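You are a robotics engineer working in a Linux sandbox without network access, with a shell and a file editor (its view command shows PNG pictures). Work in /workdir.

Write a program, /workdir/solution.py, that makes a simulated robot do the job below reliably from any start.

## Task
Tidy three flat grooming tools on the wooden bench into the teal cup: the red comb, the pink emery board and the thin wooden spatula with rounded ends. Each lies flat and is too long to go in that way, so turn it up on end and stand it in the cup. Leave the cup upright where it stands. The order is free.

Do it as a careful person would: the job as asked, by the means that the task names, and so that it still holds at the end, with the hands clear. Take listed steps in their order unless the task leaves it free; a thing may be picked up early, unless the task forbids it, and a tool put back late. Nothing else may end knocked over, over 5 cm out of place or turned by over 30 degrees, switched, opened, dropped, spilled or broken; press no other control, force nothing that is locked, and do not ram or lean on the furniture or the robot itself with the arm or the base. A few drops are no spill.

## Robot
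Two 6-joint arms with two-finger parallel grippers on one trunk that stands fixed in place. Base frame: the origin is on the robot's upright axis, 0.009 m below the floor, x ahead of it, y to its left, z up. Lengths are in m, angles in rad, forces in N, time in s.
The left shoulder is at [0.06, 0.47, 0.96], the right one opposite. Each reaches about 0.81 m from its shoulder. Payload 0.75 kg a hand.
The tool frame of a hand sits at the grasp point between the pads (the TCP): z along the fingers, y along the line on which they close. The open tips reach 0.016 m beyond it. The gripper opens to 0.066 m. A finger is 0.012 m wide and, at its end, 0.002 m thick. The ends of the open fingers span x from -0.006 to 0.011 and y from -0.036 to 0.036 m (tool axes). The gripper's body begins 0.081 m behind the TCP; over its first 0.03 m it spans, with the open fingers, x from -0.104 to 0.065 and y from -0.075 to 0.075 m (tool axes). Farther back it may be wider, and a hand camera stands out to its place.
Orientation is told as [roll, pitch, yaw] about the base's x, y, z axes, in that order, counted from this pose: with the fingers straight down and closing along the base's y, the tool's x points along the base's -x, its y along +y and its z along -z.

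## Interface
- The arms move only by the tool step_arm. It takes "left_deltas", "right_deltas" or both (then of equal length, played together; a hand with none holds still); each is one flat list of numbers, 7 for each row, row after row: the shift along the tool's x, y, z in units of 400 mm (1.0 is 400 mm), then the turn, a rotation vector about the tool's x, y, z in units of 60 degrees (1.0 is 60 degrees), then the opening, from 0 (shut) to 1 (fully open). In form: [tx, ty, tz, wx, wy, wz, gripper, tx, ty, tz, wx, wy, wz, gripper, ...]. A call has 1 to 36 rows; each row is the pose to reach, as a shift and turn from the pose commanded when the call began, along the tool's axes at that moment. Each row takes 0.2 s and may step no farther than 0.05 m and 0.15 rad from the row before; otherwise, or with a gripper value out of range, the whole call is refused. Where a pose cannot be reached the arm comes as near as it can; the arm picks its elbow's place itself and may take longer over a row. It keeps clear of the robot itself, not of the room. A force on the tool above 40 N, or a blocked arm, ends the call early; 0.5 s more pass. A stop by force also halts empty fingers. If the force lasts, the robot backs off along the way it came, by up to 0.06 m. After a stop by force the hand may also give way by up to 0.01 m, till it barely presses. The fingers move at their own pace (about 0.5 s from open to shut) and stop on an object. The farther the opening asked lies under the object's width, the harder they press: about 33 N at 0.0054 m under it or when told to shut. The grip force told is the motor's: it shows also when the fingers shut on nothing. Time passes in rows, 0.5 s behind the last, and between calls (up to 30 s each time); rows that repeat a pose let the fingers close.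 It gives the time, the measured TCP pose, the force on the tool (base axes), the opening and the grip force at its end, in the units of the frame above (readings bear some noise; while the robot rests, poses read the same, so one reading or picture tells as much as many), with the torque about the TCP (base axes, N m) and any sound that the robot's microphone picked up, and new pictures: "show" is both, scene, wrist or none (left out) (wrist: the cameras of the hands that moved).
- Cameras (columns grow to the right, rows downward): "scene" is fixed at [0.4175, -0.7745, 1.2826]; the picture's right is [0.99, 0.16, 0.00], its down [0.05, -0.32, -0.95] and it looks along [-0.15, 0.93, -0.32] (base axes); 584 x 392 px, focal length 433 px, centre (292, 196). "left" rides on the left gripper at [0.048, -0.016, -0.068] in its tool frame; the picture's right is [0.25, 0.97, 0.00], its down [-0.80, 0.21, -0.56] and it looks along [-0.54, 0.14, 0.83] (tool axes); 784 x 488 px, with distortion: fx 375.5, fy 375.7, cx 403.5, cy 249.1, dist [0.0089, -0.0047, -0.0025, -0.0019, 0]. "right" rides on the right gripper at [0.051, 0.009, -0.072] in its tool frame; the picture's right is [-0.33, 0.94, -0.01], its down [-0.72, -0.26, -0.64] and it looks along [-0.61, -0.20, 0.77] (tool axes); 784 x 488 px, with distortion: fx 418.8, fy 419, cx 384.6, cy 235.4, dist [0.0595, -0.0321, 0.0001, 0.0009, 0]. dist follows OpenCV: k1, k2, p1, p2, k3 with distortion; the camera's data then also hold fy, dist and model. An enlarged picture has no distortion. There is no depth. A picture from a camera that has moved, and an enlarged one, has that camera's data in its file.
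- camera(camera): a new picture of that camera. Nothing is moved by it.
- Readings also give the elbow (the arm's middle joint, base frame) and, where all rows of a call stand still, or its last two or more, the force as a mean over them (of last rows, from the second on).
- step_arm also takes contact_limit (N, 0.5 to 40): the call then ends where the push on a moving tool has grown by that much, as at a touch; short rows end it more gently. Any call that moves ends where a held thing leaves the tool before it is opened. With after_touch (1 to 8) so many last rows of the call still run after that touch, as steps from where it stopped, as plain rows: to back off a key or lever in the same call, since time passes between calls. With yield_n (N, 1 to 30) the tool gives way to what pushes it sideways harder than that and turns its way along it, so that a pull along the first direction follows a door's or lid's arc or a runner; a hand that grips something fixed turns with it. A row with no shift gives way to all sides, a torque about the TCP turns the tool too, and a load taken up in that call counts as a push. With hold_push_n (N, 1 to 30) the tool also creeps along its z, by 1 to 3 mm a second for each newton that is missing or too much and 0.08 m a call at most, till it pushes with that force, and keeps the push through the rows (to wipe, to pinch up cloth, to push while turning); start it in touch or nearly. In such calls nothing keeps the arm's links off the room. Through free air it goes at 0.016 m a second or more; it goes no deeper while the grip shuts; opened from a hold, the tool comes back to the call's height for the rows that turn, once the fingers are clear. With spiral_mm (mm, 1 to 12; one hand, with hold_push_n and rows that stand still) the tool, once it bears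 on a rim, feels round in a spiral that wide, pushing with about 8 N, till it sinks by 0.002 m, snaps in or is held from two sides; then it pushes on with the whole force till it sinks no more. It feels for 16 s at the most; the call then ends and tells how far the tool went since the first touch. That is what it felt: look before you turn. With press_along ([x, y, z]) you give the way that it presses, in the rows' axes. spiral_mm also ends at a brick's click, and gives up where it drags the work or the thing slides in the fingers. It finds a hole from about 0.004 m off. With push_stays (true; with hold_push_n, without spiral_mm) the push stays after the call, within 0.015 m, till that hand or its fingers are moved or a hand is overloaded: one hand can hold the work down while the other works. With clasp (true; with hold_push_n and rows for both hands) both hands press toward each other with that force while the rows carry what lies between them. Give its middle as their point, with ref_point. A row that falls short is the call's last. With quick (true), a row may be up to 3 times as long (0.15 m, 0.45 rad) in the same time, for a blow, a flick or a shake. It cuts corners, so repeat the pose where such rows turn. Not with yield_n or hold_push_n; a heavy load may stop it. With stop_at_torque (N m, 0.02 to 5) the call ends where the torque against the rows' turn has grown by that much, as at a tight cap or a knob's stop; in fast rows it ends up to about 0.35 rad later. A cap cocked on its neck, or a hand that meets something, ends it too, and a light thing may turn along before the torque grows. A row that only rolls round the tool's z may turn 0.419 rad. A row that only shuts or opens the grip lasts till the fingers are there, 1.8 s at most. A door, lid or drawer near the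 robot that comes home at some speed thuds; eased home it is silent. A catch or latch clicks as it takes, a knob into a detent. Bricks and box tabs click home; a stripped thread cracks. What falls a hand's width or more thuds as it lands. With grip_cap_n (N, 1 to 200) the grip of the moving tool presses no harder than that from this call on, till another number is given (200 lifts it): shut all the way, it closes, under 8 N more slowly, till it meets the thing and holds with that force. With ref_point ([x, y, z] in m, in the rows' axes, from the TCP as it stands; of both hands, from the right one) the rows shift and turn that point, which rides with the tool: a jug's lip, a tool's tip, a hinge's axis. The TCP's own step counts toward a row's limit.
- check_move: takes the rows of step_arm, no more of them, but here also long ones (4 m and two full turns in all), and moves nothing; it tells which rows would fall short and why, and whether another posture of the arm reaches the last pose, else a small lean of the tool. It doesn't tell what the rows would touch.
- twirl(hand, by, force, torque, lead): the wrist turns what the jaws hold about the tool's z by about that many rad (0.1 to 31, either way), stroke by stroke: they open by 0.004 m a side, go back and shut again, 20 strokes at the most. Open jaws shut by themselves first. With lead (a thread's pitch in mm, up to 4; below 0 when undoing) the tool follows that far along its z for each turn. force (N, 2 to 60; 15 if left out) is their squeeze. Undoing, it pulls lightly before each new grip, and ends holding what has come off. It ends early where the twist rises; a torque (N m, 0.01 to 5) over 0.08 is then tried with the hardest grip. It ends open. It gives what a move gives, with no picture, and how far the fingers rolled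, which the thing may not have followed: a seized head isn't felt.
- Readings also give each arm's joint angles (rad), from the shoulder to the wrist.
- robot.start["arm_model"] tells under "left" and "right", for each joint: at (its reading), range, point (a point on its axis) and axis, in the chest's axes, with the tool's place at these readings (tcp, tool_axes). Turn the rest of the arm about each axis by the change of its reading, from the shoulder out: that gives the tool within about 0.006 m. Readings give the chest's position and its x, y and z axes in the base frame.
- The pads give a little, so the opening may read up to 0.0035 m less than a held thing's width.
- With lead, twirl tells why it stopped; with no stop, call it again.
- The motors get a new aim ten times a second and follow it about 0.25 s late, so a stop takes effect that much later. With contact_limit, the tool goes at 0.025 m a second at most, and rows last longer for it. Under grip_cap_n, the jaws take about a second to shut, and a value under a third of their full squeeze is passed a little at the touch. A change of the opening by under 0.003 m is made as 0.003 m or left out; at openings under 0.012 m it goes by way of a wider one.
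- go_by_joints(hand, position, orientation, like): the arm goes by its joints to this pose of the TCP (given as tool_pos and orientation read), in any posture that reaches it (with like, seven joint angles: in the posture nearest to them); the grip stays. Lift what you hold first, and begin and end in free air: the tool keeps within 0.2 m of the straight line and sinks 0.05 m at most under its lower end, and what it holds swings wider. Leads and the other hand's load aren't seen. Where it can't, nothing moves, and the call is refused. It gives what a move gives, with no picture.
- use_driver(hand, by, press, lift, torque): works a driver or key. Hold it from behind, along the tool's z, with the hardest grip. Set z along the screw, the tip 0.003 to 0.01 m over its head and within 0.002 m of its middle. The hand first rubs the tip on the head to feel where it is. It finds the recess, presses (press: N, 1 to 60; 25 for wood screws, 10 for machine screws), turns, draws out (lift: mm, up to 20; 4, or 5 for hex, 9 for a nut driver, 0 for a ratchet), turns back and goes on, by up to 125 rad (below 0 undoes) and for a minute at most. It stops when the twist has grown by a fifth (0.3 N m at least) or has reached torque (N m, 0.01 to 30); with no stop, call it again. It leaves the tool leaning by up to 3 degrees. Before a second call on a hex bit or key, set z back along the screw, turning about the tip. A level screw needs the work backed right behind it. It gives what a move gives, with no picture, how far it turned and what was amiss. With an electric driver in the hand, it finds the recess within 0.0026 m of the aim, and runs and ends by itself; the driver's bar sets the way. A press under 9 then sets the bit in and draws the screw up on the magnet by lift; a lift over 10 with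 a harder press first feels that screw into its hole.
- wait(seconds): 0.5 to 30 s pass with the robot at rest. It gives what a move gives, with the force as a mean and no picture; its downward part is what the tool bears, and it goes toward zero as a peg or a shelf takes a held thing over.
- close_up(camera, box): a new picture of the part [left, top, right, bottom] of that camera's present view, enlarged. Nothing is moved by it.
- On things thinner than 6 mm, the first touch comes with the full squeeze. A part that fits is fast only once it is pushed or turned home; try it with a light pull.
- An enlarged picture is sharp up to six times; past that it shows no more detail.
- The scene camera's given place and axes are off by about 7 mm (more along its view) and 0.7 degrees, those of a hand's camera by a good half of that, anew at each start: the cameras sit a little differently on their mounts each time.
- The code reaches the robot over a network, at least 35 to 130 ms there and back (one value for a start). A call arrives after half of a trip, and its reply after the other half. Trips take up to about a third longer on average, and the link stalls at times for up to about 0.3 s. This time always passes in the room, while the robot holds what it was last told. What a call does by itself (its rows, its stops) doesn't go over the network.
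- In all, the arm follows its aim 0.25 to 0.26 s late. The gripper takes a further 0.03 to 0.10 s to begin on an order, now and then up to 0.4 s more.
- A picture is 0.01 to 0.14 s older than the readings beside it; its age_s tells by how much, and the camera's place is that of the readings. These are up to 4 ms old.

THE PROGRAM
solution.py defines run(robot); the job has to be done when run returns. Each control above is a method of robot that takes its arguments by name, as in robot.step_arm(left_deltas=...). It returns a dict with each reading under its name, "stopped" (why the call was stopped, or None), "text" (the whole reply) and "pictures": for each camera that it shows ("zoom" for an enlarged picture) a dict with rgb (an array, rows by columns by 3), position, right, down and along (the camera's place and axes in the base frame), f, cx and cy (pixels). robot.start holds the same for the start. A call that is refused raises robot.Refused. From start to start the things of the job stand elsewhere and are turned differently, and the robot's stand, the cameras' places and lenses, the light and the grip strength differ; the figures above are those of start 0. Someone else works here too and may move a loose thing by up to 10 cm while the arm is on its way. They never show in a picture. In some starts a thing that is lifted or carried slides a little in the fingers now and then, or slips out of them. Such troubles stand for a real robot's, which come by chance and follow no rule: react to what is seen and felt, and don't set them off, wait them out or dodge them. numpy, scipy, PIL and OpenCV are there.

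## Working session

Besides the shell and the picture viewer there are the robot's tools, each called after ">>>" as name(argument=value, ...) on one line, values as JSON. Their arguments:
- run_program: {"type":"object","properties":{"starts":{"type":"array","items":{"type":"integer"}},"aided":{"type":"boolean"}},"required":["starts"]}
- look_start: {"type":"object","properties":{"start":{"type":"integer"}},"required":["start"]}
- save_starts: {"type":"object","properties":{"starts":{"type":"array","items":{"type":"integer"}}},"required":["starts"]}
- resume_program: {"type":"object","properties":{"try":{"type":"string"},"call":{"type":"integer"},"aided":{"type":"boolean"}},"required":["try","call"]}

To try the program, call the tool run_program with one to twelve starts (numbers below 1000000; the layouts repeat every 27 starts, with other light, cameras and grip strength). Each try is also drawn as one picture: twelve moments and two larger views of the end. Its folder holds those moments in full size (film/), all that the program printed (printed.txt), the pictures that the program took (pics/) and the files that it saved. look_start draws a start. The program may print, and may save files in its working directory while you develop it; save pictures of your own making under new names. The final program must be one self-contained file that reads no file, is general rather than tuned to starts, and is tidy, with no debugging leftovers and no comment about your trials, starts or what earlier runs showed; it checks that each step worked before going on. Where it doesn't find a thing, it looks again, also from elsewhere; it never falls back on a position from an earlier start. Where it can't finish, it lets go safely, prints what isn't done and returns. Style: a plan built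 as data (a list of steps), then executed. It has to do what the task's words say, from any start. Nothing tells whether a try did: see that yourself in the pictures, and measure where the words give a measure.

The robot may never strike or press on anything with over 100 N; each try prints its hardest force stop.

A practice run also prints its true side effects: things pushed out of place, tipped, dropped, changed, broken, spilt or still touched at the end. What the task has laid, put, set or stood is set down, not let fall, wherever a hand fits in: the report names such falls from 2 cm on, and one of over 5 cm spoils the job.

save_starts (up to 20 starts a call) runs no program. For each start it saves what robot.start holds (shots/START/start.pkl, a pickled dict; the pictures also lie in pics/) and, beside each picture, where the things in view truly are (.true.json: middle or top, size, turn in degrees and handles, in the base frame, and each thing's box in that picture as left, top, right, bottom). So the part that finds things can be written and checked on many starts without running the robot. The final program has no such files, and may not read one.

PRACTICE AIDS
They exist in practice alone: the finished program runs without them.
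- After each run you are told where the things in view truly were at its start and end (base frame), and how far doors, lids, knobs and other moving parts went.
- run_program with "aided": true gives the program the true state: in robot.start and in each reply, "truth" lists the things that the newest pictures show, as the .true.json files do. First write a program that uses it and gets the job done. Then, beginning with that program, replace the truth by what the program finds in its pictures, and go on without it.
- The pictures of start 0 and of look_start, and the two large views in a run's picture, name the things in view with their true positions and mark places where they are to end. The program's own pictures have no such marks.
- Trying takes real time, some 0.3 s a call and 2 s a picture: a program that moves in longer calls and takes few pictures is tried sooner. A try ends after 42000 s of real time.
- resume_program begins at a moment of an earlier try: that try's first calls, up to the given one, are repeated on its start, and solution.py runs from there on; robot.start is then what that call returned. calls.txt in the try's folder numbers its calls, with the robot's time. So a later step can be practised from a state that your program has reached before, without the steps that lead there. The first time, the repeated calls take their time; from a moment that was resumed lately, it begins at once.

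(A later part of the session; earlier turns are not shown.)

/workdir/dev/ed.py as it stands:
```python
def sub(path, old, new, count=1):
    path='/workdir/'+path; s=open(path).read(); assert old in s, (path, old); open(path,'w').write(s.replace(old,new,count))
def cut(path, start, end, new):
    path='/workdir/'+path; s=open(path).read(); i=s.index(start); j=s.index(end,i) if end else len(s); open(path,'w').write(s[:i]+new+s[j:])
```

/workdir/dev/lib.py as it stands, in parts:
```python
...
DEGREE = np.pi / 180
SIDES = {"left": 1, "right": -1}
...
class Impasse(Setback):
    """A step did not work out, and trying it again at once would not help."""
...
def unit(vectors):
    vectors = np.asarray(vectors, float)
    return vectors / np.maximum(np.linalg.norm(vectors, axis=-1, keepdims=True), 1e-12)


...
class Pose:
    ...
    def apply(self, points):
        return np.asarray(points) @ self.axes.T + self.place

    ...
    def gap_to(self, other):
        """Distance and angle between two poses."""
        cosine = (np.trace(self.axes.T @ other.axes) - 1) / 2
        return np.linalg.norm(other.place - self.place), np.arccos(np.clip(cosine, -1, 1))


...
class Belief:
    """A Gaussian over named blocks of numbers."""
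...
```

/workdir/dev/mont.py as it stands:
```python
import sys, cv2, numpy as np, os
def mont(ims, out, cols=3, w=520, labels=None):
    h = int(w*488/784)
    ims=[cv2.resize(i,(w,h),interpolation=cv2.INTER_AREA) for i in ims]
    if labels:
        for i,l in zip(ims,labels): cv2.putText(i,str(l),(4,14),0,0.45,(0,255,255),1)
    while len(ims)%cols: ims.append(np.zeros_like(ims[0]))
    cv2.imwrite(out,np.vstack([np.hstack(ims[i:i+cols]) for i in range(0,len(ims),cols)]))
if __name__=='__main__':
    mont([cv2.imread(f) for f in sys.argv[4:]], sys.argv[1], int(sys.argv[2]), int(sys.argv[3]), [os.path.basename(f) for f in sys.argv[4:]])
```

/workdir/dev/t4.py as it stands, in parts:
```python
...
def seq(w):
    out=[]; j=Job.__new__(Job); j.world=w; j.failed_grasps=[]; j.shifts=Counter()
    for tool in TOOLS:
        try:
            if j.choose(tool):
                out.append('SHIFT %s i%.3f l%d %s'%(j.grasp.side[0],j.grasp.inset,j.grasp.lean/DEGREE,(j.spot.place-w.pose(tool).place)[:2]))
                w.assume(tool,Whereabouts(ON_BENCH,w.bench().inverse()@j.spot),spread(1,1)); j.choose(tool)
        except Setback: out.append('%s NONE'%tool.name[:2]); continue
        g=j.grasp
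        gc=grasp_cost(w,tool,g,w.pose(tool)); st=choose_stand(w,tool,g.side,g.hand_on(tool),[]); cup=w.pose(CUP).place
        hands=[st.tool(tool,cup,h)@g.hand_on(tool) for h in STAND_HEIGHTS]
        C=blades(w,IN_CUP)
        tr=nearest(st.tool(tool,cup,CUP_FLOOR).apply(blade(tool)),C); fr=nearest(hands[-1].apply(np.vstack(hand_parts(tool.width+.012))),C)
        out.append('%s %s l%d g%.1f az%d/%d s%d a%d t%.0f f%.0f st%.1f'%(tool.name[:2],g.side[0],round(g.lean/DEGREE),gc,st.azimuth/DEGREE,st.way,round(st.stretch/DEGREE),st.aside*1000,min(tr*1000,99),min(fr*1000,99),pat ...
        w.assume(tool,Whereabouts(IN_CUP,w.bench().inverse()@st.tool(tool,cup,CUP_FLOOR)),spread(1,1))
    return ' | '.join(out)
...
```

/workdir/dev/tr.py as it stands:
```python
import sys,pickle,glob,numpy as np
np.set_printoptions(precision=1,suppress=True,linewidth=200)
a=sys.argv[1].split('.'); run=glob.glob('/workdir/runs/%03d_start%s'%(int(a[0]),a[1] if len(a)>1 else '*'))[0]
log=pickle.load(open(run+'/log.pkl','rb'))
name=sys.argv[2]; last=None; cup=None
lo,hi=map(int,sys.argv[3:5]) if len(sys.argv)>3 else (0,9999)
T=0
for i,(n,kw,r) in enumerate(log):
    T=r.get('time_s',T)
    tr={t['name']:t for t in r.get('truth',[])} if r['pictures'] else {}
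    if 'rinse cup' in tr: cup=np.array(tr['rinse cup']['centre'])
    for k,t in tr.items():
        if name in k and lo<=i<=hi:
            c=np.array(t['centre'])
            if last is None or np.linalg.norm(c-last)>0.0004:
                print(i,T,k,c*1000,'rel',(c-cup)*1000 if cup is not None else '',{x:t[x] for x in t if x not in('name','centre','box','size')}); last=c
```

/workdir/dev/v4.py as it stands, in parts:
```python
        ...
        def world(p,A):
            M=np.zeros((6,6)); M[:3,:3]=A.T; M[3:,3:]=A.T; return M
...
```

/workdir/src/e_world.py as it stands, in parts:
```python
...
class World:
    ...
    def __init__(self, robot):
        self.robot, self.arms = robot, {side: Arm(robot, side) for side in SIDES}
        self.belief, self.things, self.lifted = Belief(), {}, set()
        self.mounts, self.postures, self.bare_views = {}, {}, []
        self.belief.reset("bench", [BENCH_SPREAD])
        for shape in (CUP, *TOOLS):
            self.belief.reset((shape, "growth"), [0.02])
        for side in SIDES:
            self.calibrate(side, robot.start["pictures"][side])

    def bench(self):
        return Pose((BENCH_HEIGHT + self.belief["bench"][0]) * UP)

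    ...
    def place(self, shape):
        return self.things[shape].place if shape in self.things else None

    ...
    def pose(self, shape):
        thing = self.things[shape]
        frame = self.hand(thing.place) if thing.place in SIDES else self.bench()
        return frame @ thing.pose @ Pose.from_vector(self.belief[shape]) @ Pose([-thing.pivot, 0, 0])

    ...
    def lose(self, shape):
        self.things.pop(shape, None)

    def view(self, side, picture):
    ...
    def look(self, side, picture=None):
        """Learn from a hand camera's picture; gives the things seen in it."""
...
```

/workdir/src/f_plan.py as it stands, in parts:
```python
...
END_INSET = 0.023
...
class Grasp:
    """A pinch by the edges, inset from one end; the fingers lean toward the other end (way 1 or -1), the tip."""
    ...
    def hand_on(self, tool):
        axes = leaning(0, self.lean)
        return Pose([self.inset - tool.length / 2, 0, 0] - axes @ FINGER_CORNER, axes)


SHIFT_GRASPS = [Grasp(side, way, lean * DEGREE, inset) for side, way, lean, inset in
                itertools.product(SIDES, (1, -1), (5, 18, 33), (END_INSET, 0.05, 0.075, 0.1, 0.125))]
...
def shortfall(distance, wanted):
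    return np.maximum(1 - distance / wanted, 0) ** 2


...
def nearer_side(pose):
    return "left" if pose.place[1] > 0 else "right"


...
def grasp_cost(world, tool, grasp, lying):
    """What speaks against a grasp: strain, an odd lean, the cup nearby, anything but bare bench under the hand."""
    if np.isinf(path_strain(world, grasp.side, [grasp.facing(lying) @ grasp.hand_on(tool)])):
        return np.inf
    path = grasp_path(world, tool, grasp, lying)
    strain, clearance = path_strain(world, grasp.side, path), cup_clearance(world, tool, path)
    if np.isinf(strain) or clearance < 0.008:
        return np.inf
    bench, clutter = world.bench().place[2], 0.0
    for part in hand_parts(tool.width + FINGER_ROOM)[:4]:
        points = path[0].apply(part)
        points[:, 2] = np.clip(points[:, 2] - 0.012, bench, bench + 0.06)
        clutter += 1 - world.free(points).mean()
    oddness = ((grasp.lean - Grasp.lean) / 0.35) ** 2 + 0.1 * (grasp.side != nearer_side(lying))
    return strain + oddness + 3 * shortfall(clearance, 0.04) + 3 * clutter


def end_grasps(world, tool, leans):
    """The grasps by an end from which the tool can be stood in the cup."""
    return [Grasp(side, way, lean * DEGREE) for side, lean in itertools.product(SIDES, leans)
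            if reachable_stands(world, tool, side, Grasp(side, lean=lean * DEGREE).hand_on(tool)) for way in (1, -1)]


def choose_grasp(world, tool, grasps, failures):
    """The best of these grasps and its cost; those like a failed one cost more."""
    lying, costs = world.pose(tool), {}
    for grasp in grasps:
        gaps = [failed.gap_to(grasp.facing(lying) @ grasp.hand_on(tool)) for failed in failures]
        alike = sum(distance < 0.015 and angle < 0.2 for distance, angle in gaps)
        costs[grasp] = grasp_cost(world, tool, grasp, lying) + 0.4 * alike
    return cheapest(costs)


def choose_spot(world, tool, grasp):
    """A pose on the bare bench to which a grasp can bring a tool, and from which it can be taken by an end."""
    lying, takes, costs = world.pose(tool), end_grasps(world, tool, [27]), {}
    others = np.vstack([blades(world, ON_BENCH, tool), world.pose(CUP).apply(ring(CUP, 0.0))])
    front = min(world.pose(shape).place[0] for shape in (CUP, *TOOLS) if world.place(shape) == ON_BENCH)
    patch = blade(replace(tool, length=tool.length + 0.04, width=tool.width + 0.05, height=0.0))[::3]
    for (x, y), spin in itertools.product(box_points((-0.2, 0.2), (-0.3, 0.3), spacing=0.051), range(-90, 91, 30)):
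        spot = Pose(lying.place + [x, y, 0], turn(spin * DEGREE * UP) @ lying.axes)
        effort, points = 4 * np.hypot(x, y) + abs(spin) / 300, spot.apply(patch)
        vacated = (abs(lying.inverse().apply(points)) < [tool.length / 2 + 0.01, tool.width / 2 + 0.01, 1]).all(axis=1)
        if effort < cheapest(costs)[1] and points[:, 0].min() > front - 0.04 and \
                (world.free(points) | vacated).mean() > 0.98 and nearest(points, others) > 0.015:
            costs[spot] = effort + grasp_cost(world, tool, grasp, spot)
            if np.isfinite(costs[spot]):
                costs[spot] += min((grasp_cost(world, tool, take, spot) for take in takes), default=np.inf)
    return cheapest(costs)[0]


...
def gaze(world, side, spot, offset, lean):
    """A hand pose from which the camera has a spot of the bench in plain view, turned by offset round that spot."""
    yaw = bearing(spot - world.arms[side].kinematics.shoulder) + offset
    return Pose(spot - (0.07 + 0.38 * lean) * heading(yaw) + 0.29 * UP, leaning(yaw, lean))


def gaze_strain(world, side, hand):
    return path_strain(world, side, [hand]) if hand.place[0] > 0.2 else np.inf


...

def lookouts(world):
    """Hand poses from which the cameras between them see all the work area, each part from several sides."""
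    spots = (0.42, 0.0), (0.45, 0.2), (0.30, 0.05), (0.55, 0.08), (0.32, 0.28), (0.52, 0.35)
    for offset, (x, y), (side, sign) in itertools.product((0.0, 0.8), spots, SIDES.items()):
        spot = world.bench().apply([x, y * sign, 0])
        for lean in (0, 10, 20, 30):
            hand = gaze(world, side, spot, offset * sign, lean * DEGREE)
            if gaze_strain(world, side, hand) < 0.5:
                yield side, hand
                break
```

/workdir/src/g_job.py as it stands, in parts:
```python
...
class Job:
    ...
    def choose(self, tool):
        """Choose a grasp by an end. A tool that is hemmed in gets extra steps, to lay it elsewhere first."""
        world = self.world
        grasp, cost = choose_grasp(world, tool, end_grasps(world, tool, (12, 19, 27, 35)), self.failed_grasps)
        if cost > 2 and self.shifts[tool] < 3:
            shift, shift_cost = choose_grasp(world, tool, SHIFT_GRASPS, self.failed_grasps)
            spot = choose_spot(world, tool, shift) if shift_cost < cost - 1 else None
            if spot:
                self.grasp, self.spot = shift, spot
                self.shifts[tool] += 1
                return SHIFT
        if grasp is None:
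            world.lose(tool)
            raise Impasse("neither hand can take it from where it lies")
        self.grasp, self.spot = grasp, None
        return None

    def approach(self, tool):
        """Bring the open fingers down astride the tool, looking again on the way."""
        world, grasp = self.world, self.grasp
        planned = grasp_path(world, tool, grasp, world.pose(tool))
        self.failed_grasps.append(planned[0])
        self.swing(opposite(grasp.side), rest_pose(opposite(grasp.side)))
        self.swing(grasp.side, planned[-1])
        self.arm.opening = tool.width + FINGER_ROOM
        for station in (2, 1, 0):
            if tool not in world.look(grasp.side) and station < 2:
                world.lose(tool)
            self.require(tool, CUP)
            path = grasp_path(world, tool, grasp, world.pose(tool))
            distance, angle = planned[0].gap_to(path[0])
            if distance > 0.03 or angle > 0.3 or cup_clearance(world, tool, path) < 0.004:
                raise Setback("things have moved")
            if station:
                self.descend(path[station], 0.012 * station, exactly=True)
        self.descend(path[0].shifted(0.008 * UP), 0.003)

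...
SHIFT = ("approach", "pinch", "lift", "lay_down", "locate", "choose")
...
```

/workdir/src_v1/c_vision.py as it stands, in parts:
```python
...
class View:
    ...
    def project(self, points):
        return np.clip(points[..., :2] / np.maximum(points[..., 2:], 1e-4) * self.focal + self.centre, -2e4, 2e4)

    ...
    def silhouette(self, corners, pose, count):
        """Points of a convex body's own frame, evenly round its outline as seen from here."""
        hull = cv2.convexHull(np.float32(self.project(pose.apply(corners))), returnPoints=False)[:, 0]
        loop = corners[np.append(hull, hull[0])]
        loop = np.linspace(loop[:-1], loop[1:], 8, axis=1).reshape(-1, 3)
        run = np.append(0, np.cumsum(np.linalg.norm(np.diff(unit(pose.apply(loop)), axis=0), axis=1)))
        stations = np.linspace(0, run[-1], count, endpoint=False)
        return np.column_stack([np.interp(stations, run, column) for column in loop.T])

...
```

>>> run_program(starts=[0,4,12,9,10,1], aided=true)

```text
start 0: the program ran to its end; ended at 333 s after 220 calls; force stops 0; side effects: none; picture: runs/009_start0/film.png
truly, at the start (base frame, m): wide comb middle [0.514, 0.154, 0.871], turned 154.0 degrees; rinse cup middle [0.384, 0.017, 0.919], turned 29.0 degrees; emery board middle [0.485, -0.176, 0.871], turned 175.0 degrees; wooden spatula middle [0.354, -0.221, 0.871], turned -88.0 degrees; vitamin tablet middle [0.595, -0.192, 0.876], turned -102.0 degrees; vitamin tablet middle [0.591, -0.228, 0.876], turned -98.0 degrees; pill dish middle [0.6, -0.21, 0.875], turned -97.0 degrees
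truly, at the end (base frame, m): wide comb middle [0.393, 0.037, 0.952], turned 75.0 degrees; rinse cup middle [0.386, 0.017, 0.919], turned 29.0 degrees; emery board middle [0.362, 0.01, 0.947], turned -76.0 degrees; wooden spatula middle [0.398, -0.006, 0.947], turned 28.0 degrees; hand wash pump middle [0.568, -0.539, 1.017], slid to -0.0 (shut 0.0, open 0.013); retainer case lid middle [0.587, -0.319, 0.9], turned to -0.0 degrees (shut 0.0, open 115.0)
truly, parts that move: hand wash pump slides from 0 (shut) to 13 (open) mm: -0 at the start, -0 to -0 on the way, -0 at the end; retainer case lid turns from 0 (shut) to 115 (open) degrees: -0 at the start, -0 to -0 on the way, -0 at the end; roller heater switch turns from 0 (shut) to 20 (open) degrees: 0 at the start, 0 to 0 on the way, 0 at the end; roller heater lid turns from 0 (shut) to 95 (open) degrees: -0 at the start, -0 to -0 on the way, -0 at the end; morning monday lid turns from 0 (shut) to 120 (open) degrees: -0 at the start, -0 to -0 on the way, -0 at the end; morning tuesday lid turns from 0 (shut) to 120 (open) degrees: -0 at the start, -0 to -0 on the way, -0 at the end; morning wednesday lid turns from 0 (shut) to 120 (open) degrees: -0 at the start, -0 to -0 on the way, -0 at the end; morning thursday lid turns from 0 (shut) to 120 (open) degrees: -0 at the start, -0 to -0 on the way, -0 at the end
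Setback in approach (spatula): the spatula is not to be seen
All three tools stand in the cup.

start 4: the program ran to its end; ended at 268 s after 172 calls; force stops 0; side effects: none; picture: runs/009_start4/film.png
truly, at the start (base frame, m): wide comb middle [0.449, 0.214, 0.866], turned -5.0 degrees; rinse cup middle [0.572, -0.002, 0.914], turned 178.0 degrees; emery board middle [0.453, -0.024, 0.866], turned -9.0 degrees; wooden spatula middle [0.488, -0.235, 0.866], turned 54.0 degrees
truly, at the end (base frame, m): wide comb middle [0.587, 0.015, 0.948], turned 67.0 degrees; rinse cup middle [0.574, 0.0, 0.914], turned 178.0 degrees; emery board middle [0.575, -0.024, 0.942], turned 173.0 degrees; wooden spatula middle [0.55, 0.003, 0.942], turned -90.0 degrees
truly, parts that move: roller heater switch turns from 0 (shut) to 20 (open) degrees: 0 at the start, 0 to 0 on the way, 0 at the end; roller heater lid turns from 0 (shut) to 95 (open) degrees: -0 at the start, -0 to -0 on the way, -0 at the end; morning monday lid turns from 0 (shut) to 120 (open) degrees: -0 at the start, -0 to -0 on the way, -0 at the end; nail lamp start button slides from 0 (shut) to 3 (open) mm: -0 at the start, -0 to -0 on the way, -0 at the end; morning tuesday lid turns from 0 (shut) to 120 (open) degrees: -0 at the start, -0 to -0 on the way, -0 at the end; retainer case lid turns from 0 (shut) to 115 (open) degrees: -0 at the start, -0 to -0 on the way, -0 at the end; morning wednesday lid turns from 0 (shut) to 120 (open) degrees: -0 at the start, -0 to -0 on the way, -0 at the end; morning thursday lid turns from 0 (shut) to 120 (open) degrees: -0 at the start, -0 to -0 on the way, -0 at the end
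All three tools stand in the cup.

start 12: the program ran to its end; ended at 311 s after 218 calls; force stops 0; side effects: none; picture: runs/009_start12/film.png
truly, at the start (base frame, m): wide comb middle [0.513, 0.215, 0.856], turned 75.0 degrees; rinse cup middle [0.325, 0.045, 0.904], turned 66.0 degrees; emery board middle [0.488, 0.034, 0.856], turned -104.0 degrees; wooden spatula middle [0.402, -0.134, 0.856], turned 140.0 degrees; vitamin tablet middle [0.58, -0.075, 0.861], turned -92.0 degrees; vitamin tablet middle [0.582, -0.113, 0.861], turned -88.0 degrees; nail swatch stick middle [0.562, 0.181, 0.861], turned -104.0 degrees; retainer case lid middle [0.594, -0.203, 0.883], turned to -0.0 degrees (shut 0.0, open 115.0); pill dish middle [0.589, -0.093, 0.859], turned -87.0 degrees; vitamin tablet middle [0.605, -0.074, 0.861], turned -81.0 degrees; gel brush middle [0.581, 0.044, 0.86], turned -87.0 degrees; vitamin tablet middle [0.607, -0.112, 0.861], turned -81.0 degrees; retainer case middle [0.595, -0.203, 0.867], turned -87.0 degrees
truly, at the end (base frame, m): wide comb middle [0.305, 0.036, 0.938], turned 16.0 degrees; rinse cup middle [0.325, 0.044, 0.904], turned 65.0 degrees; emery board middle [0.337, 0.065, 0.933], turned -30.0 degrees; wooden spatula middle [0.339, 0.023, 0.932], turned 33.0 degrees; hand wash pump middle [0.615, -0.422, 1.002], slid to -0.0 (shut 0.0, open 0.013)
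truly, parts that move: retainer case lid turns from 0 (shut) to 115 (open) degrees: -0 at the start, -0 to -0 on the way, -0 at the end; hand wash pump slides from 0 (shut) to 13 (open) mm: -0 at the start, -0 to -0 on the way, -0 at the end; roller heater switch turns from 0 (shut) to 20 (open) degrees: 0 at the start, 0 to 0 on the way, 0 at the end; morning monday lid turns from 0 (shut) to 120 (open) degrees: -0 at the start, -0 to -0 on the way, -0 at the end; nail lamp start button slides from 0 (shut) to 3 (open) mm: -0 at the start, -0 to -0 on the way, -0 at the end; batteries drawer slides from 0 (shut) to 320 (open) mm: 0 at the start, 0 to 0 on the way, 0 at the end; morning tuesday lid turns from 0 (shut) to 120 (open) degrees: -0 at the start, -0 to -0 on the way, -0 at the end; morning wednesday lid turns from 0 (shut) to 120 (open) degrees: -0 at the start, -0 to -0 on the way, -0 at the end
Setback in approach (emery board): the emery board is not to be seen
All three tools stand in the cup.

start 9: the program ran to its end; ended at 362 s after 235 calls; force stops 0; side effects: none; picture: runs/009_start9/film.png
truly, at the start (base frame, m): wide comb middle [0.414, 0.25, 0.857], turned 33.0 degrees; rinse cup middle [0.539, 0.008, 0.904], turned -107.0 degrees; emery board middle [0.386, -0.117, 0.857], turned 55.0 degrees; wooden spatula middle [0.501, -0.121, 0.856], turned -174.0 degrees; vitamin tablet middle [0.582, -0.135, 0.862], turned -88.0 degrees; vitamin tablet middle [0.587, -0.168, 0.862], turned -84.0 degrees; pill dish middle [0.591, -0.15, 0.86], turned -83.0 degrees; vitamin tablet middle [0.604, -0.132, 0.862], turned -76.0 degrees; vitamin tablet middle [0.609, -0.165, 0.862], turned -77.0 degrees; nail swatch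 stick middle [0.615, 0.129, 0.861], turned -91.0 degrees
truly, at the end (base frame, m): wide comb middle [0.552, 0.024, 0.938], turned 66.0 degrees; rinse cup middle [0.54, 0.01, 0.904], turned -107.0 degrees; emery board middle [0.541, -0.015, 0.932], turned -178.0 degrees; wooden spatula middle [0.515, 0.005, 0.933], turned -80.0 degrees; hand wash pump middle [0.607, -0.481, 1.002], slid to -0.0 (shut 0.0, open 0.013)
truly, parts that move: hand wash pump slides from 0 (shut) to 13 (open) mm: -0 at the start, -0 to -0 on the way, -0 at the end; roller heater switch turns from 0 (shut) to 20 (open) degrees: 0 at the start, 0 to 0 on the way, 0 at the end; roller heater lid turns from 0 (shut) to 95 (open) degrees: -0 at the start, -0 to -0 on the way, -0 at the end; morning monday lid turns from 0 (shut) to 120 (open) degrees: -0 at the start, -0 to -0 on the way, -0 at the end; nail lamp start button slides from 0 (shut) to 3 (open) mm: -0 at the start, -0 to -0 on the way, -0 at the end; morning tuesday lid turns from 0 (shut) to 120 (open) degrees: -0 at the start, -0 to -0 on the way, -0 at the end; retainer case lid turns from 0 (shut) to 115 (open) degrees: -0 at the start, -0 to -0 on the way, -0 at the end; morning wednesday lid turns from 0 (shut) to 120 (open) degrees: -0 at the start, -0 to -0 on the way, -0 at the end
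Setback in approach (emery board): the emery board is not to be seen
Setback in lift (emery board): the right arm stopped: stopped in row 5 (right hand): the held thing left the tool; the commanded pose is now the measured one
All three tools stand in the cup.

start 10: the program ran to its end; ended at 342 s after 217 calls; force stops 0; side effects: none; picture: runs/009_start10/film.png
truly, at the start (base frame, m): wide comb middle [0.343, 0.289, 0.862], turned -154.0 degrees; rinse cup middle [0.418, 0.1, 0.909], turned -62.0 degrees; emery board middle [0.466, -0.046, 0.862], turned -112.0 degrees; wooden spatula middle [0.433, -0.145, 0.861], turned 64.0 degrees; nail swatch stick middle [0.564, 0.174, 0.866], turned -77.0 degrees; gel brush middle [0.575, 0.037, 0.865], turned -46.0 degrees; vitamin tablet middle [0.605, -0.11, 0.867], turned -91.0 degrees; hair roller middle [0.602, 0.307, 0.888], turned -86.0 degrees; vitamin tablet middle [0.609, -0.148, 0.867], turned -87.0 degrees; pill dish middle [0.615, -0.128, 0.865], turned -86.0 degrees
truly, at the end (base frame, m): wide comb middle [0.428, 0.118, 0.943], turned -117.0 degrees; rinse cup middle [0.418, 0.099, 0.909], turned -61.0 degrees; emery board middle [0.424, 0.074, 0.937], turned -169.0 degrees; wooden spatula middle [0.397, 0.085, 0.938], turned 129.0 degrees
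truly, parts that move: roller heater switch turns from 0 (shut) to 20 (open) degrees: 0 at the start, 0 to 0 on the way, 0 at the end; roller heater lid turns from 0 (shut) to 95 (open) degrees: -0 at the start, -0 to -0 on the way, -0 at the end; toiletries cupboard door turns from 0 (shut) to 95 (open) degrees: 0 at the start, 0 to 0 on the way, 0 at the end; morning monday lid turns from 0 (shut) to 120 (open) degrees: -0 at the start, -0 to -0 on the way, -0 at the end; morning tuesday lid turns from 0 (shut) to 120 (open) degrees: -0 at the start, -0 to -0 on the way, -0 at the end; retainer case lid turns from 0 (shut) to 115 (open) degrees: -0 at the start, -0 to -0 on the way, -0 at the end; morning wednesday lid turns from 0 (shut) to 120 (open) degrees: -0 at the start, -0 to -0 on the way, -0 at the end; morning thursday lid turns from 0 (shut) to 120 (open) degrees: -0 at the start, -0 to -0 on the way, -0 at the end
Setback in approach (emery board): the emery board is not to be seen
Setback in approach (emery board): the emery board is not to be seen
Setback in pinch (emery board): it is not to be seen between the fingers
Setback in choose (emery board): neither hand can take it from where it lies
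All three tools stand in the cup.

start 1: the program ran to its end; ended at 239 s after 170 calls; force stops 0; side effects: none; picture: runs/009_start1/film.png
truly, at the start (base frame, m): wide comb middle [0.363, 0.245, 0.857], turned -90.0 degrees; rinse cup middle [0.36, 0.05, 0.905], turned 140.0 degrees; emery board middle [0.415, -0.095, 0.857], turned -104.0 degrees; wooden spatula middle [0.411, -0.221, 0.856], turned 140.0 degrees; nail swatch stick middle [0.53, 0.11, 0.861], turned -40.0 degrees; gel brush middle [0.533, -0.049, 0.86], turned -90.0 degrees; vitamin tablet middle [0.539, -0.168, 0.862], turned -101.0 degrees; vitamin tablet middle [0.536, -0.202, 0.862], turned -97.0 degrees; pill dish middle [0.545, -0.185, 0.861], turned -96.0 degrees; vitamin tablet middle [0.562, -0.17, 0.862], turned -90.0 degrees; retainer case lid middle [0.533, -0.295, 0.884], turned to -0.0 degrees (shut 0.0, open 115.0); vitamin tablet middle [0.559, -0.205, 0.862], turned -90.0 degrees; retainer case middle [0.533, -0.295, 0.868], turned -96.0 degrees; morning monday lid middle [0.626, -0.151, 0.879], turned to -0.0 degrees (shut 0.0, open 120.0); hair roller middle [0.609, 0.245, 0.884], turned -96.0 degrees; morning tuesday lid middle [0.622, -0.182, 0.879], turned to -0.0 degrees (shut 0.0, open 120.0)
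truly, at the end (base frame, m): wide comb middle [0.369, 0.07, 0.938], turned -112.0 degrees; rinse cup middle [0.361, 0.05, 0.905], turned 140.0 degrees; emery board middle [0.338, 0.042, 0.933], turned -91.0 degrees; wooden spatula middle [0.369, 0.026, 0.933], turned 20.0 degrees; hand wash pump middle [0.519, -0.514, 1.003], slid to -0.0 (shut 0.0, open 0.013); retainer case lid middle [0.533, -0.295, 0.884], turned to -0.0 degrees (shut 0.0, open 115.0); retainer case middle [0.533, -0.295, 0.868], turned -96.0 degrees; vitamin tablet middle [0.536, -0.202, 0.862], turned -97.0 degrees
truly, parts that move: retainer case lid turns from 0 (shut) to 115 (open) degrees: -0 at the start, -0 to -0 on the way, -0 at the end; morning monday lid turns from 0 (shut) to 120 (open) degrees: -0 at the start, -0 to -0 on the way, -0 at the end; morning tuesday lid turns from 0 (shut) to 120 (open) degrees: -0 at the start, -0 to -0 on the way, -0 at the end; hand wash pump slides from 0 (shut) to 13 (open) mm: -0 at the start, -0 to -0 on the way, -0 at the end; roller heater switch turns from 0 (shut) to 20 (open) degrees: 0 at the start, 0 to 0 on the way, 0 at the end; toiletries cupboard door turns from 0 (shut) to 95 (open) degrees: 0 at the start, 0 to 0 on the way, 0 at the end; morning wednesday lid turns from 0 (shut) to 120 (open) degrees: -0 at the start, -0 to -0 on the way, -0 at the end; morning thursday lid turns from 0 (shut) to 120 (open) degrees: -0 at the start, -0 to -0 on the way, -0 at the end
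All three tools stand in the cup.
```

```bash
cd /workdir && for s in 0 12 9; do echo == $s; grep -B7 -A3 'Setback' runs/009_start$s/dbg.txt | cut -c1-170; done; echo == 10; sed -n '/LOCATE emery/,$p' runs/009_start10/dbg.txt | grep -v 'in hand\|E..\[' | cut -c1-170 | head -70; grep -h route runs/009*/dbg.txt | awk '{print}' | cut -c1-100 | head -50
```

```text
== 0
117   grasp None  right lean 27 inset 0.023 cost 0.00 at [ 35.7 -21.4  86.6]
117 APPROACH spatula t 160.2
121   look r ['cu', 'em', 'sp'] sp n49 s1.00 u0.9 
123   look r ['sp'] sp n94 s0.93 u1.3 
125   lose spatula
125   look r [] sp n126 s0.12 u0.6 
125   lose spatula
125 ### PRINT Setback in approach (spatula): the spatula is not to be seen
125 BACK_OUT spatula t 178.9
128 LOCATE spatula t 185.1
132   look l ['cu', 'co', 'em']  
== 12
59 CHOOSE emery board t 84.7
59   grasp ('approach', 'pinch', 'lift', 'lay_down', 'locate', 'choose') [48.3  4.3 85.1] left lean 33 inset 0.125 cost 0.10 at [48.3  4.3 85.1]
59 APPROACH emery board t 84.7
62   look l []  
64   look l ['em'] em n29 s1.00 u1.2 
66   look l [] em n51 s0.57 u0.6 
66   lose emery board
66 ### PRINT Setback in approach (emery board): the emery board is not to be seen
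66 BACK_OUT emery board t 97.6
69 LOCATE emery board t 103.3
71   look l ['cu', 'co', 'sp', 'em'] co* n137 s0.80 u2.3[1.  0.4] | ?em n160 s1.00 u0.6 
== 9
54   grasp None  right lean 27 inset 0.023 cost 0.00 at [ 38.  -11.2  85.7]
54 APPROACH emery board t 81.8
58   look r ['cu', 'em'] em n50 s1.00 u0.4 
60   look r ['em'] em n115 s1.00 u0.8 
62   lose emery board
62   look r [] em n160 s0.01 u0.8[0.  0.2] 
62   lose emery board
62 ### PRINT Setback in approach (emery board): the emery board is not to be seen
62 BACK_OUT emery board t 97.0
65 LOCATE emery board t 102.9
69   look l ['cu', 'co', 'sp']  
--
95   feel True [-1.  -2.4 -2.  -1.4 -0.2] Fz [ 6.8  6.2  5.9  7.8 14. ]
96   look r ['em'] em n160 s1.00 u1.2 
96   touch at 1.2148390738135895 bench 0.8557003769459279
96   at [-51.2  -1.7   0.7] rot [ 0.4  0.  -0. ] q [ 0.5  0.6  0.   1.3  0.4  1.5 -2.3]
97   gap 0.0169
97 LIFT emery board t 159.6
98 !! step_arm stopped in row 5 (right hand): the held thing left the tool; the commanded pose is now the measured one ['stopped in row 5 (right hand): the held thing lef
98 ### PRINT Setback in lift (emery board): the right arm stopped: stopped in row 5 (right hand): the held thing left the tool; the commanded pose is now the measured one
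98 BACK_OUT emery board t 161.5
98   lose emery board
99   gap 0.0299
== 10
59 LOCATE emery board t 93.2
59 CHOOSE emery board t 93.2
59   grasp ('approach', 'pinch', 'lift', 'lay_down', 'locate', 'choose') [47.  -5.4 85.9] right lean 33 inset 0.125 cost 0.18 at [47.  -5.4 85.9]
59 APPROACH emery board t 93.2
62   look r []  
64   look r []  
64   lose emery board
64 ### PRINT Setback in approach (emery board): the emery board is not to be seen
64 BACK_OUT emery board t 105.1
66 LOCATE emery board t 109.1
69   look l ['cu', 'co', 'sp', 'em'] ?em n160 s1.00 u0.5 
69 CHOOSE emery board t 116.3
69   grasp ('approach', 'pinch', 'lift', 'lay_down', 'locate', 'choose') [47.1 -5.4 85.9] right lean 33 inset 0.125 cost 0.13 at [47.1 -5.4 85.9]
69 APPROACH emery board t 116.3
72   look r []  
74   look r []  
74   lose emery board
74 ### PRINT Setback in approach (emery board): the emery board is not to be seen
74 BACK_OUT emery board t 127.7
76 LOCATE emery board t 131.7
79   look l ['cu', 'co', 'sp', 'em'] ?em n160 s1.00 u0.5 
79 CHOOSE emery board t 138.9
79   grasp ('approach', 'pinch', 'lift', 'lay_down', 'locate', 'choose') [ 52.1 -30.4  85.9] right lean 18 inset 0.1 cost 0.56 at [47.1 -5.4 85.9]
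79 APPROACH emery board t 138.9
82   look r []  
84   look r ['em', 'sp'] em n28 s1.00 u1.5 
86   look r ['em'] em n47 s1.00 u0.7 
87 PINCH emery board t 154.0
92   feel True [-0.1 -1.5 -3.6 -0.2 -0.2] Fz [ 4.7  4.9  4.1  6.7 12.8]
93   look r [] em n54 s0.57 u0.6 
93 ### PRINT Setback in pinch (emery board): it is not to be seen between the fingers
93 BACK_OUT emery board t 158.9
97 LOCATE emery board t 166.0
97 CHOOSE emery board t 166.0
97   lose emery board
97 ### PRINT Setback in choose (emery board): neither hand can take it from where it lies
97 BACK_OUT emery board t 166.0
98 LOCATE spatula t 168.8
98 CHOOSE spatula t 168.8
98   grasp None  right lean 19 inset 0.023 cost 0.25 at [ 43.8 -15.3  85.8]
98 APPROACH spatula t 168.8
101   look r ['cu'] sp n50 s0.92 u1.3[0.3] 
103   look r ['sp'] sp n98 s0.99 u1.4 
105   look r ['sp'] sp n118 s0.97 u1.1 
106 PINCH spatula t 186.3
110   feel True [-1.4 -3.1 -0.7  0. ] Fz [ 6.2  5.4  9.3 13.9]
111   look r ['sp'] sp n147 s0.90 u0.9 
111   touch at 1.5163792363871442 bench 0.8581432127534018
111   at [-53.   -0.5   0.7] rot [-0.  -0.3 -0. ] q [ 0.5  0.8  0.   0.9  0.3  1.7 -2.2]
112   gap 0.017
112 LIFT spatula t 192.5
115 CARRY spatula t 197.1
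118   stand az 30 way -1 stretch 0 aside 0.000 q [ 1.2  0.4  0.   1.2 -1.3  0.7 -1.8] watch yaw -91
118 LOWER spatula t 206.6
145   feel True [-1.4 -3.2 -1.  -3.  -1.9 -1.1 -2.3 -1.9 -1.   0.   0. ] Fz [5.7 5.4 5.4 5.3 5.  5.4 4.7 5.6 6.1 6.9 7.3]
146 RELEASE spatula t 234.8
147   gap 0.0299
149 CONFIRM spatula t 240.0
150   route r 22 cup 39/39/214 arm 232 z 96 x 0.42 bend 0.00 cpu 0.0
153 CLEAR_HANDS None t 249.4
156   look l ['cu', 'co', 'sp']  
157   look r []  
157 CLEAR_HANDS None t 258.0
158   look l ['cu', 'co', 'sp']  
159   look r []  
159 LOCATE emery board t 258.0
161   look l ['cu', 'co', 'sp', 'em'] ?em n160 s1.00 u0.5 
161 CHOOSE emery board t 263.6
161   grasp None  right lean 27 inset 0.023 cost 2.00 at [47.2 -5.3 85.8]
161 APPROACH emery board t 263.6
56   route l 30 cup 33/33/209 arm 254 z 116 x 0.55 bend 0.07 cpu 0.1
114   route r 23 cup 35/35/210 arm 228 z 114 x 0.33 bend 0.03 cpu 0.1
213   route r 28 cup 23/23/202 arm 245 z 113 x 0.56 bend 0.10 cpu 0.1
56   route l 26 cup 30/30/207 arm 253 z 115 x 0.50 bend 0.09 cpu 0.1
109   route r 21 cup 36/36/220 arm 131 z 82 x 0.38 bend 0.08 cpu 0.1
163   route r 20 cup 36/36/211 arm 245 z 96 x 0.53 bend 0.07 cpu 0.1
56   route l 31 cup 32/32/208 arm 257 z 116 x 0.60 bend 0.07 cpu 0.1
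150   route r 22 cup 39/39/214 arm 232 z 96 x 0.42 bend 0.00 cpu 0.0
210   route r 29 cup 33/33/209 arm 236 z 115 x 0.56 bend 0.05 cpu 0.1
57   route l 18 cup 39/39/224 arm 111 z 111 x 0.34 bend 0.07 cpu 0.1
158   route l 31 cup 39/39/212 arm 249 z 125 x 0.53 bend 0.01 cpu 0.1
211   route r 30 cup 36/36/212 arm 254 z 99 x 0.55 bend 0.04 cpu 0.1
31   route l 6 cup 91/85/86 arm 388 z 143 x 0.67 bend 0.00 cpu 0.0
55   route l 20 cup 42/42/207 arm 119 z 97 x 0.67 bend 0.06 cpu 0.1
105   route r 25 cup 38/38/213 arm 228 z 112 x 0.64 bend 0.02 cpu 0.1
165   route r 29 cup 35/35/256 arm 70 z 110 x 0.53 bend 0.03 cpu 0.1
24   route l 44 cup 232/83/88 arm 351 z 157 x 0.64 bend 0.02 cpu 0.2
52   route l 19 cup 36/36/250 arm 94 z 116 x 0.64 bend 0.09 cpu 0.1
171   route r 29 cup 34/34/210 arm 228 z 122 x 0.62 bend 0.05 cpu 0.1
228   route r 23 cup 34/34/209 arm 117 z 93 x 0.55 bend 0.07 cpu 0.1
```

```bash
cd /workdir && python3 dev/tr.py 9.0 spatula 0 180 | cut -c1-150 | head -5; python3 dev/tr.py 9.9 emery 0 130 | cut -c1-150| head; grep -A22 'Setback in lift' runs/009_start9/dbg.txt | cut -c1-150; python3 dev/show.py 9.10 3 64 86 93 69; cp pics/a.png pics/b.png;  python3 dev/show.py 9.12 3 64 66 71; python3 -c "
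import cv2,numpy as np
a=cv2.imread('pics/a.png');b=cv2.imread('pics/b.png');cv2.imwrite('pics/a.png',np.vstack([b,a]))"
```

```text
0 0.0 wooden spatula [ 354. -221.  871.] rel [ -30. -238.  -48.] {'yaw': -88.0, 'tilt': 0, 'foot_top_z': [0.869, 0.873]}
125 178.9 wooden spatula [ 371. -277.  871.] rel [ -15. -293.  -48.] {'yaw': -91.0, 'tilt': 0, 'foot_top_z': [0.869, 0.873]}
132 195.8 wooden spatula [ 377. -296.  871.] rel [  -9. -312.  -48.] {'yaw': -93.0, 'tilt': 0, 'foot_top_z': [0.869, 0.873]}
179 272.0 wooden spatula [ 378. -295.  901.] rel [  -8. -311.  -18.] {'yaw': -93.0, 'tilt': 0, 'foot_top_z': [0.898, 0.903]}
0 0.0 emery board [ 386. -117.  857.] rel [-153. -125.  -47.] {'yaw': 55.0, 'tilt': 0, 'foot_top_z': [0.854, 0.859]}
62 97.0 emery board [ 386. -173.  857.] rel [-153. -181.  -47.] {'yaw': 59.0, 'tilt': 0, 'foot_top_z': [0.854, 0.859]}
107 178.8 emery board [ 388. -174.  857.] rel [-151. -182.  -47.] {'yaw': 58.0, 'tilt': 0, 'foot_top_z': [0.854, 0.859]}
98 ### PRINT Setback in lift (emery board): the right arm stopped: stopped in row 5 (right hand): the held thing left the tool; the commanded pose is 
98 BACK_OUT emery board t 161.5
98   lose emery board
99   gap 0.0299
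102 LOCATE emery board t 168.5
107   look l ['cu', 'co', 'sp']  
110   look r ['cu', 'co', 'sp']  
113   look l ['cu', 'co']  
116   look r ['cu', 'co', 'sp']  
119   look l ['cu', 'sp', 'em'] ?em n160 s1.00 u0.4 
119 CHOOSE emery board t 202.2
119   grasp None  right lean 27 inset 0.023 cost 0.03 at [ 38.2 -16.9  85.6]
119 APPROACH emery board t 202.2
123   look r ['cu', 'em'] em n52 s1.00 u0.5 
125   look r ['em', 'sp'] em n116 s1.00 u0.5 
127   look r ['em'] em n160 s1.00 u0.7 
128 PINCH emery board t 219.4
134   feel True [-2.1 -2.  -2.3 -1.8  0.   0. ] Fz [ 6.9  5.7  6.1  6.1  9.3 15. ]
135   look r ['em'] em n160 s1.00 u1.3 
135   touch at 0.9745014343621738 bench 0.8559113968166517
135   at [-52.4  -0.9   0.6] rot [0.5 0.2 0.5] q [ 0.5  0.6  0.   1.3  0.4  1.5 -2.3]
136   gap 0.0169
136 LIFT emery board t 227.6
```

View /workdir/pics/a.png

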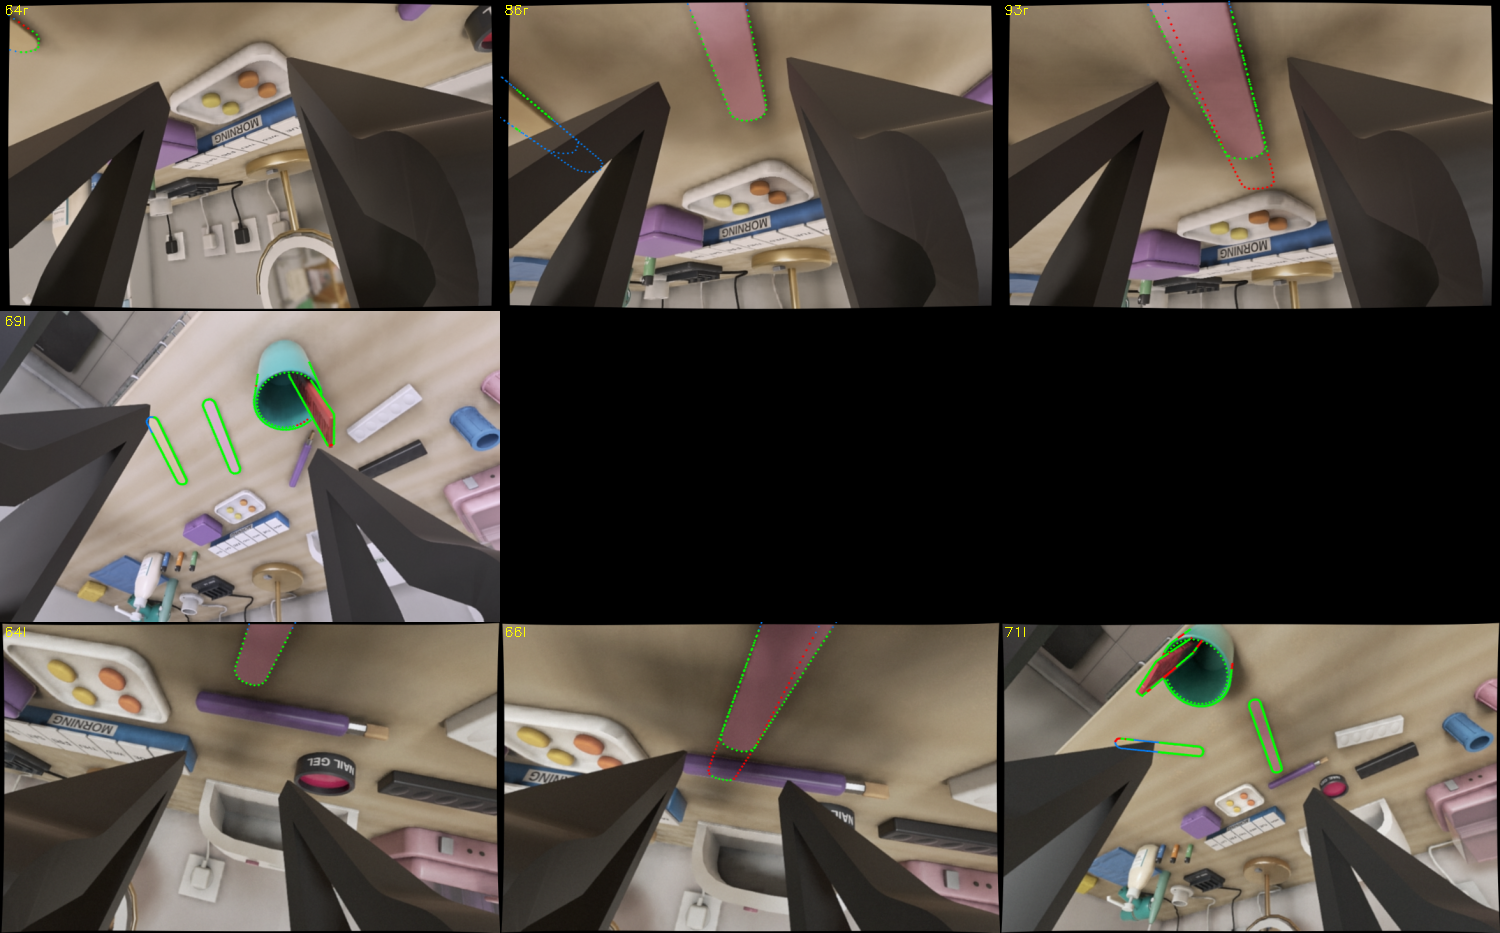

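```bash
cd /workdir/dev && python3 - <<'E'
from ed import *
sub('src/c_vision.py','''        hull = cv2.convexHull(np.float32(self.project(pose.apply(corners))), returnPoints=False)[:, 0]
''','''        rays = unit(pose.apply(corners))
        facing = unit(rays.mean(axis=0))
        flat = rays / np.maximum(rays @ facing, 1e-3)[:, None] @ np.linalg.svd([facing])[2][1:].T
        hull = cv2.convexHull(np.float32(1000 * flat), returnPoints=False)[:, 0]
''')
sub('src/g_job.py','''world.look(grasp.side) and station < 2:''','''world.look(grasp.side) and station == 0:''')
sub('src/e_world.py','''        self.things.pop(shape, None)
''','''        if shape in self.things:
            self.last_loss = self.pose(shape).place[:2]
            del self.things[shape]
''')
sub('src/e_world.py','''self.belief, self.things, self.lifted = Belief(), {}, set()''','''self.belief, self.things, self.lifted, self.last_loss = Belief(), {}, set(), None''')
cut('src/f_plan.py','def lookouts(world)',None,'''def lookouts(world):
    """Hand poses that show first where a thing was last lost, then all the work area, each part from two sides."""
    spots = (0.42, 0.0), (0.45, 0.2), (0.30, 0.05), (0.55, 0.08), (0.32, 0.28), (0.52, 0.35)
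    sights = [(side, (x, y * sign), offset * sign)
              for offset, (x, y), (side, sign) in itertools.product((0.0, 0.8), spots, SIDES.items())]
    if world.last_loss is not None:
        sights[:0] = [(side, world.last_loss, offset) for offset in (0.0, 0.8) for side in SIDES]
    for side, spot, offset in sights:
        for lean in (0, 10, 20, 30):
            hand = gaze(world, side, world.bench().apply([*spot, 0]), offset, lean * DEGREE)
            if gaze_strain(world, side, hand) < 0.5:
                yield side, hand
                break
''')
cut('src/f_plan.py','def choose_grasp(','def choose_spot','''def rank_grasps(world, tool, grasps, failures):
    """Those of the grasps that are possible, each with its cost, best first; those like a failed one cost more."""
    lying, options = world.pose(tool), []
    for grasp in grasps:
        gaps = [failed.gap_to(grasp.facing(lying) @ grasp.hand_on(tool)) for failed in failures]
        alike = sum(distance < 0.015 and angle < 0.2 for distance, angle in gaps)
        options.append((grasp, grasp_cost(world, tool, grasp, lying) + 0.4 * alike))
    return sorted((option for option in options if np.isfinite(option[1])), key=lambda option: option[1])


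''')
sub('src/f_plan.py','''    oddness = ((grasp.lean - Grasp.lean) / 0.35) ** 2 + 0.1 * (grasp.side != nearer_side(lying))
    return strain + oddness + 3 * shortfall(clearance, 0.04) + 3 * clutter''','''    oddness = ((grasp.lean - Grasp.lean) / 0.35) ** 2 + 4 * (grasp.inset - END_INSET)
    return strain + oddness + 0.1 * (grasp.side != nearer_side(lying)) + 3 * shortfall(clearance, 0.04) + 3 * clutter''')
cut('src/g_job.py','''        grasp, cost = choose_grasp(world, tool, end''','    def approach','''        takes = rank_grasps(world, tool, end_grasps(world, tool, (12, 19, 27, 35)), self.failed_grasps)
        take, cost = takes[0] if takes else (None, np.inf)
        if cost > 2 and self.shifts[tool] < 4:
            for shift, shift_cost in rank_grasps(world, tool, SHIFT_GRASPS, self.failed_grasps)[:12:3]:
                spot = choose_spot(world, tool, shift) if shift_cost < cost - 0.5 else None
                if spot:
                    self.grasp, self.spot = shift, spot
                    self.shifts[tool] += 1
                    return SHIFT
        if take is None:
            world.lose(tool)
            raise Impasse("neither hand can take it from where it lies")
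        self.grasp, self.spot = take, None
        return ()

''')
sub('dev/t4.py','g.hand_on(tool),[])','g.hand_on(tool),None,[])')
E
cd .. && ./build.sh && cd dev && timeout 500 python3 w1.py | tail -20
```

```text
1608 solution.pyTraceback (most recent call last):
  File "/workdir/dev/w1.py", line 25, in <module>
    mont(ims[:12],'../pics/a.png',3,520,labs)
    ~~~~^^^^^^^^^^^^^^^^^^^^^^^^^^^^^^^^^^^^^
  File "/workdir/dev/mont.py", line 8, in mont
    cv2.imwrite(out,np.vstack([np.hstack(ims[i:i+cols]) for i in range(0,len(ims),cols)]))
                    ~~~~~~~~~^^^^^^^^^^^^^^^^^^^^^^^^^^^^^^^^^^^^^^^^^^^^^^^^^^^^^^^^^^^^
    return _nx.concatenate(arrs, 0, dtype=dtype, casting=casting)
           ~~~~~~~~~~~~~~~^^^^^^^^^^^^^^^^^^^^^^^^^^^^^^^^^^^^^^^
ValueError: need at least one array to concatenate
```

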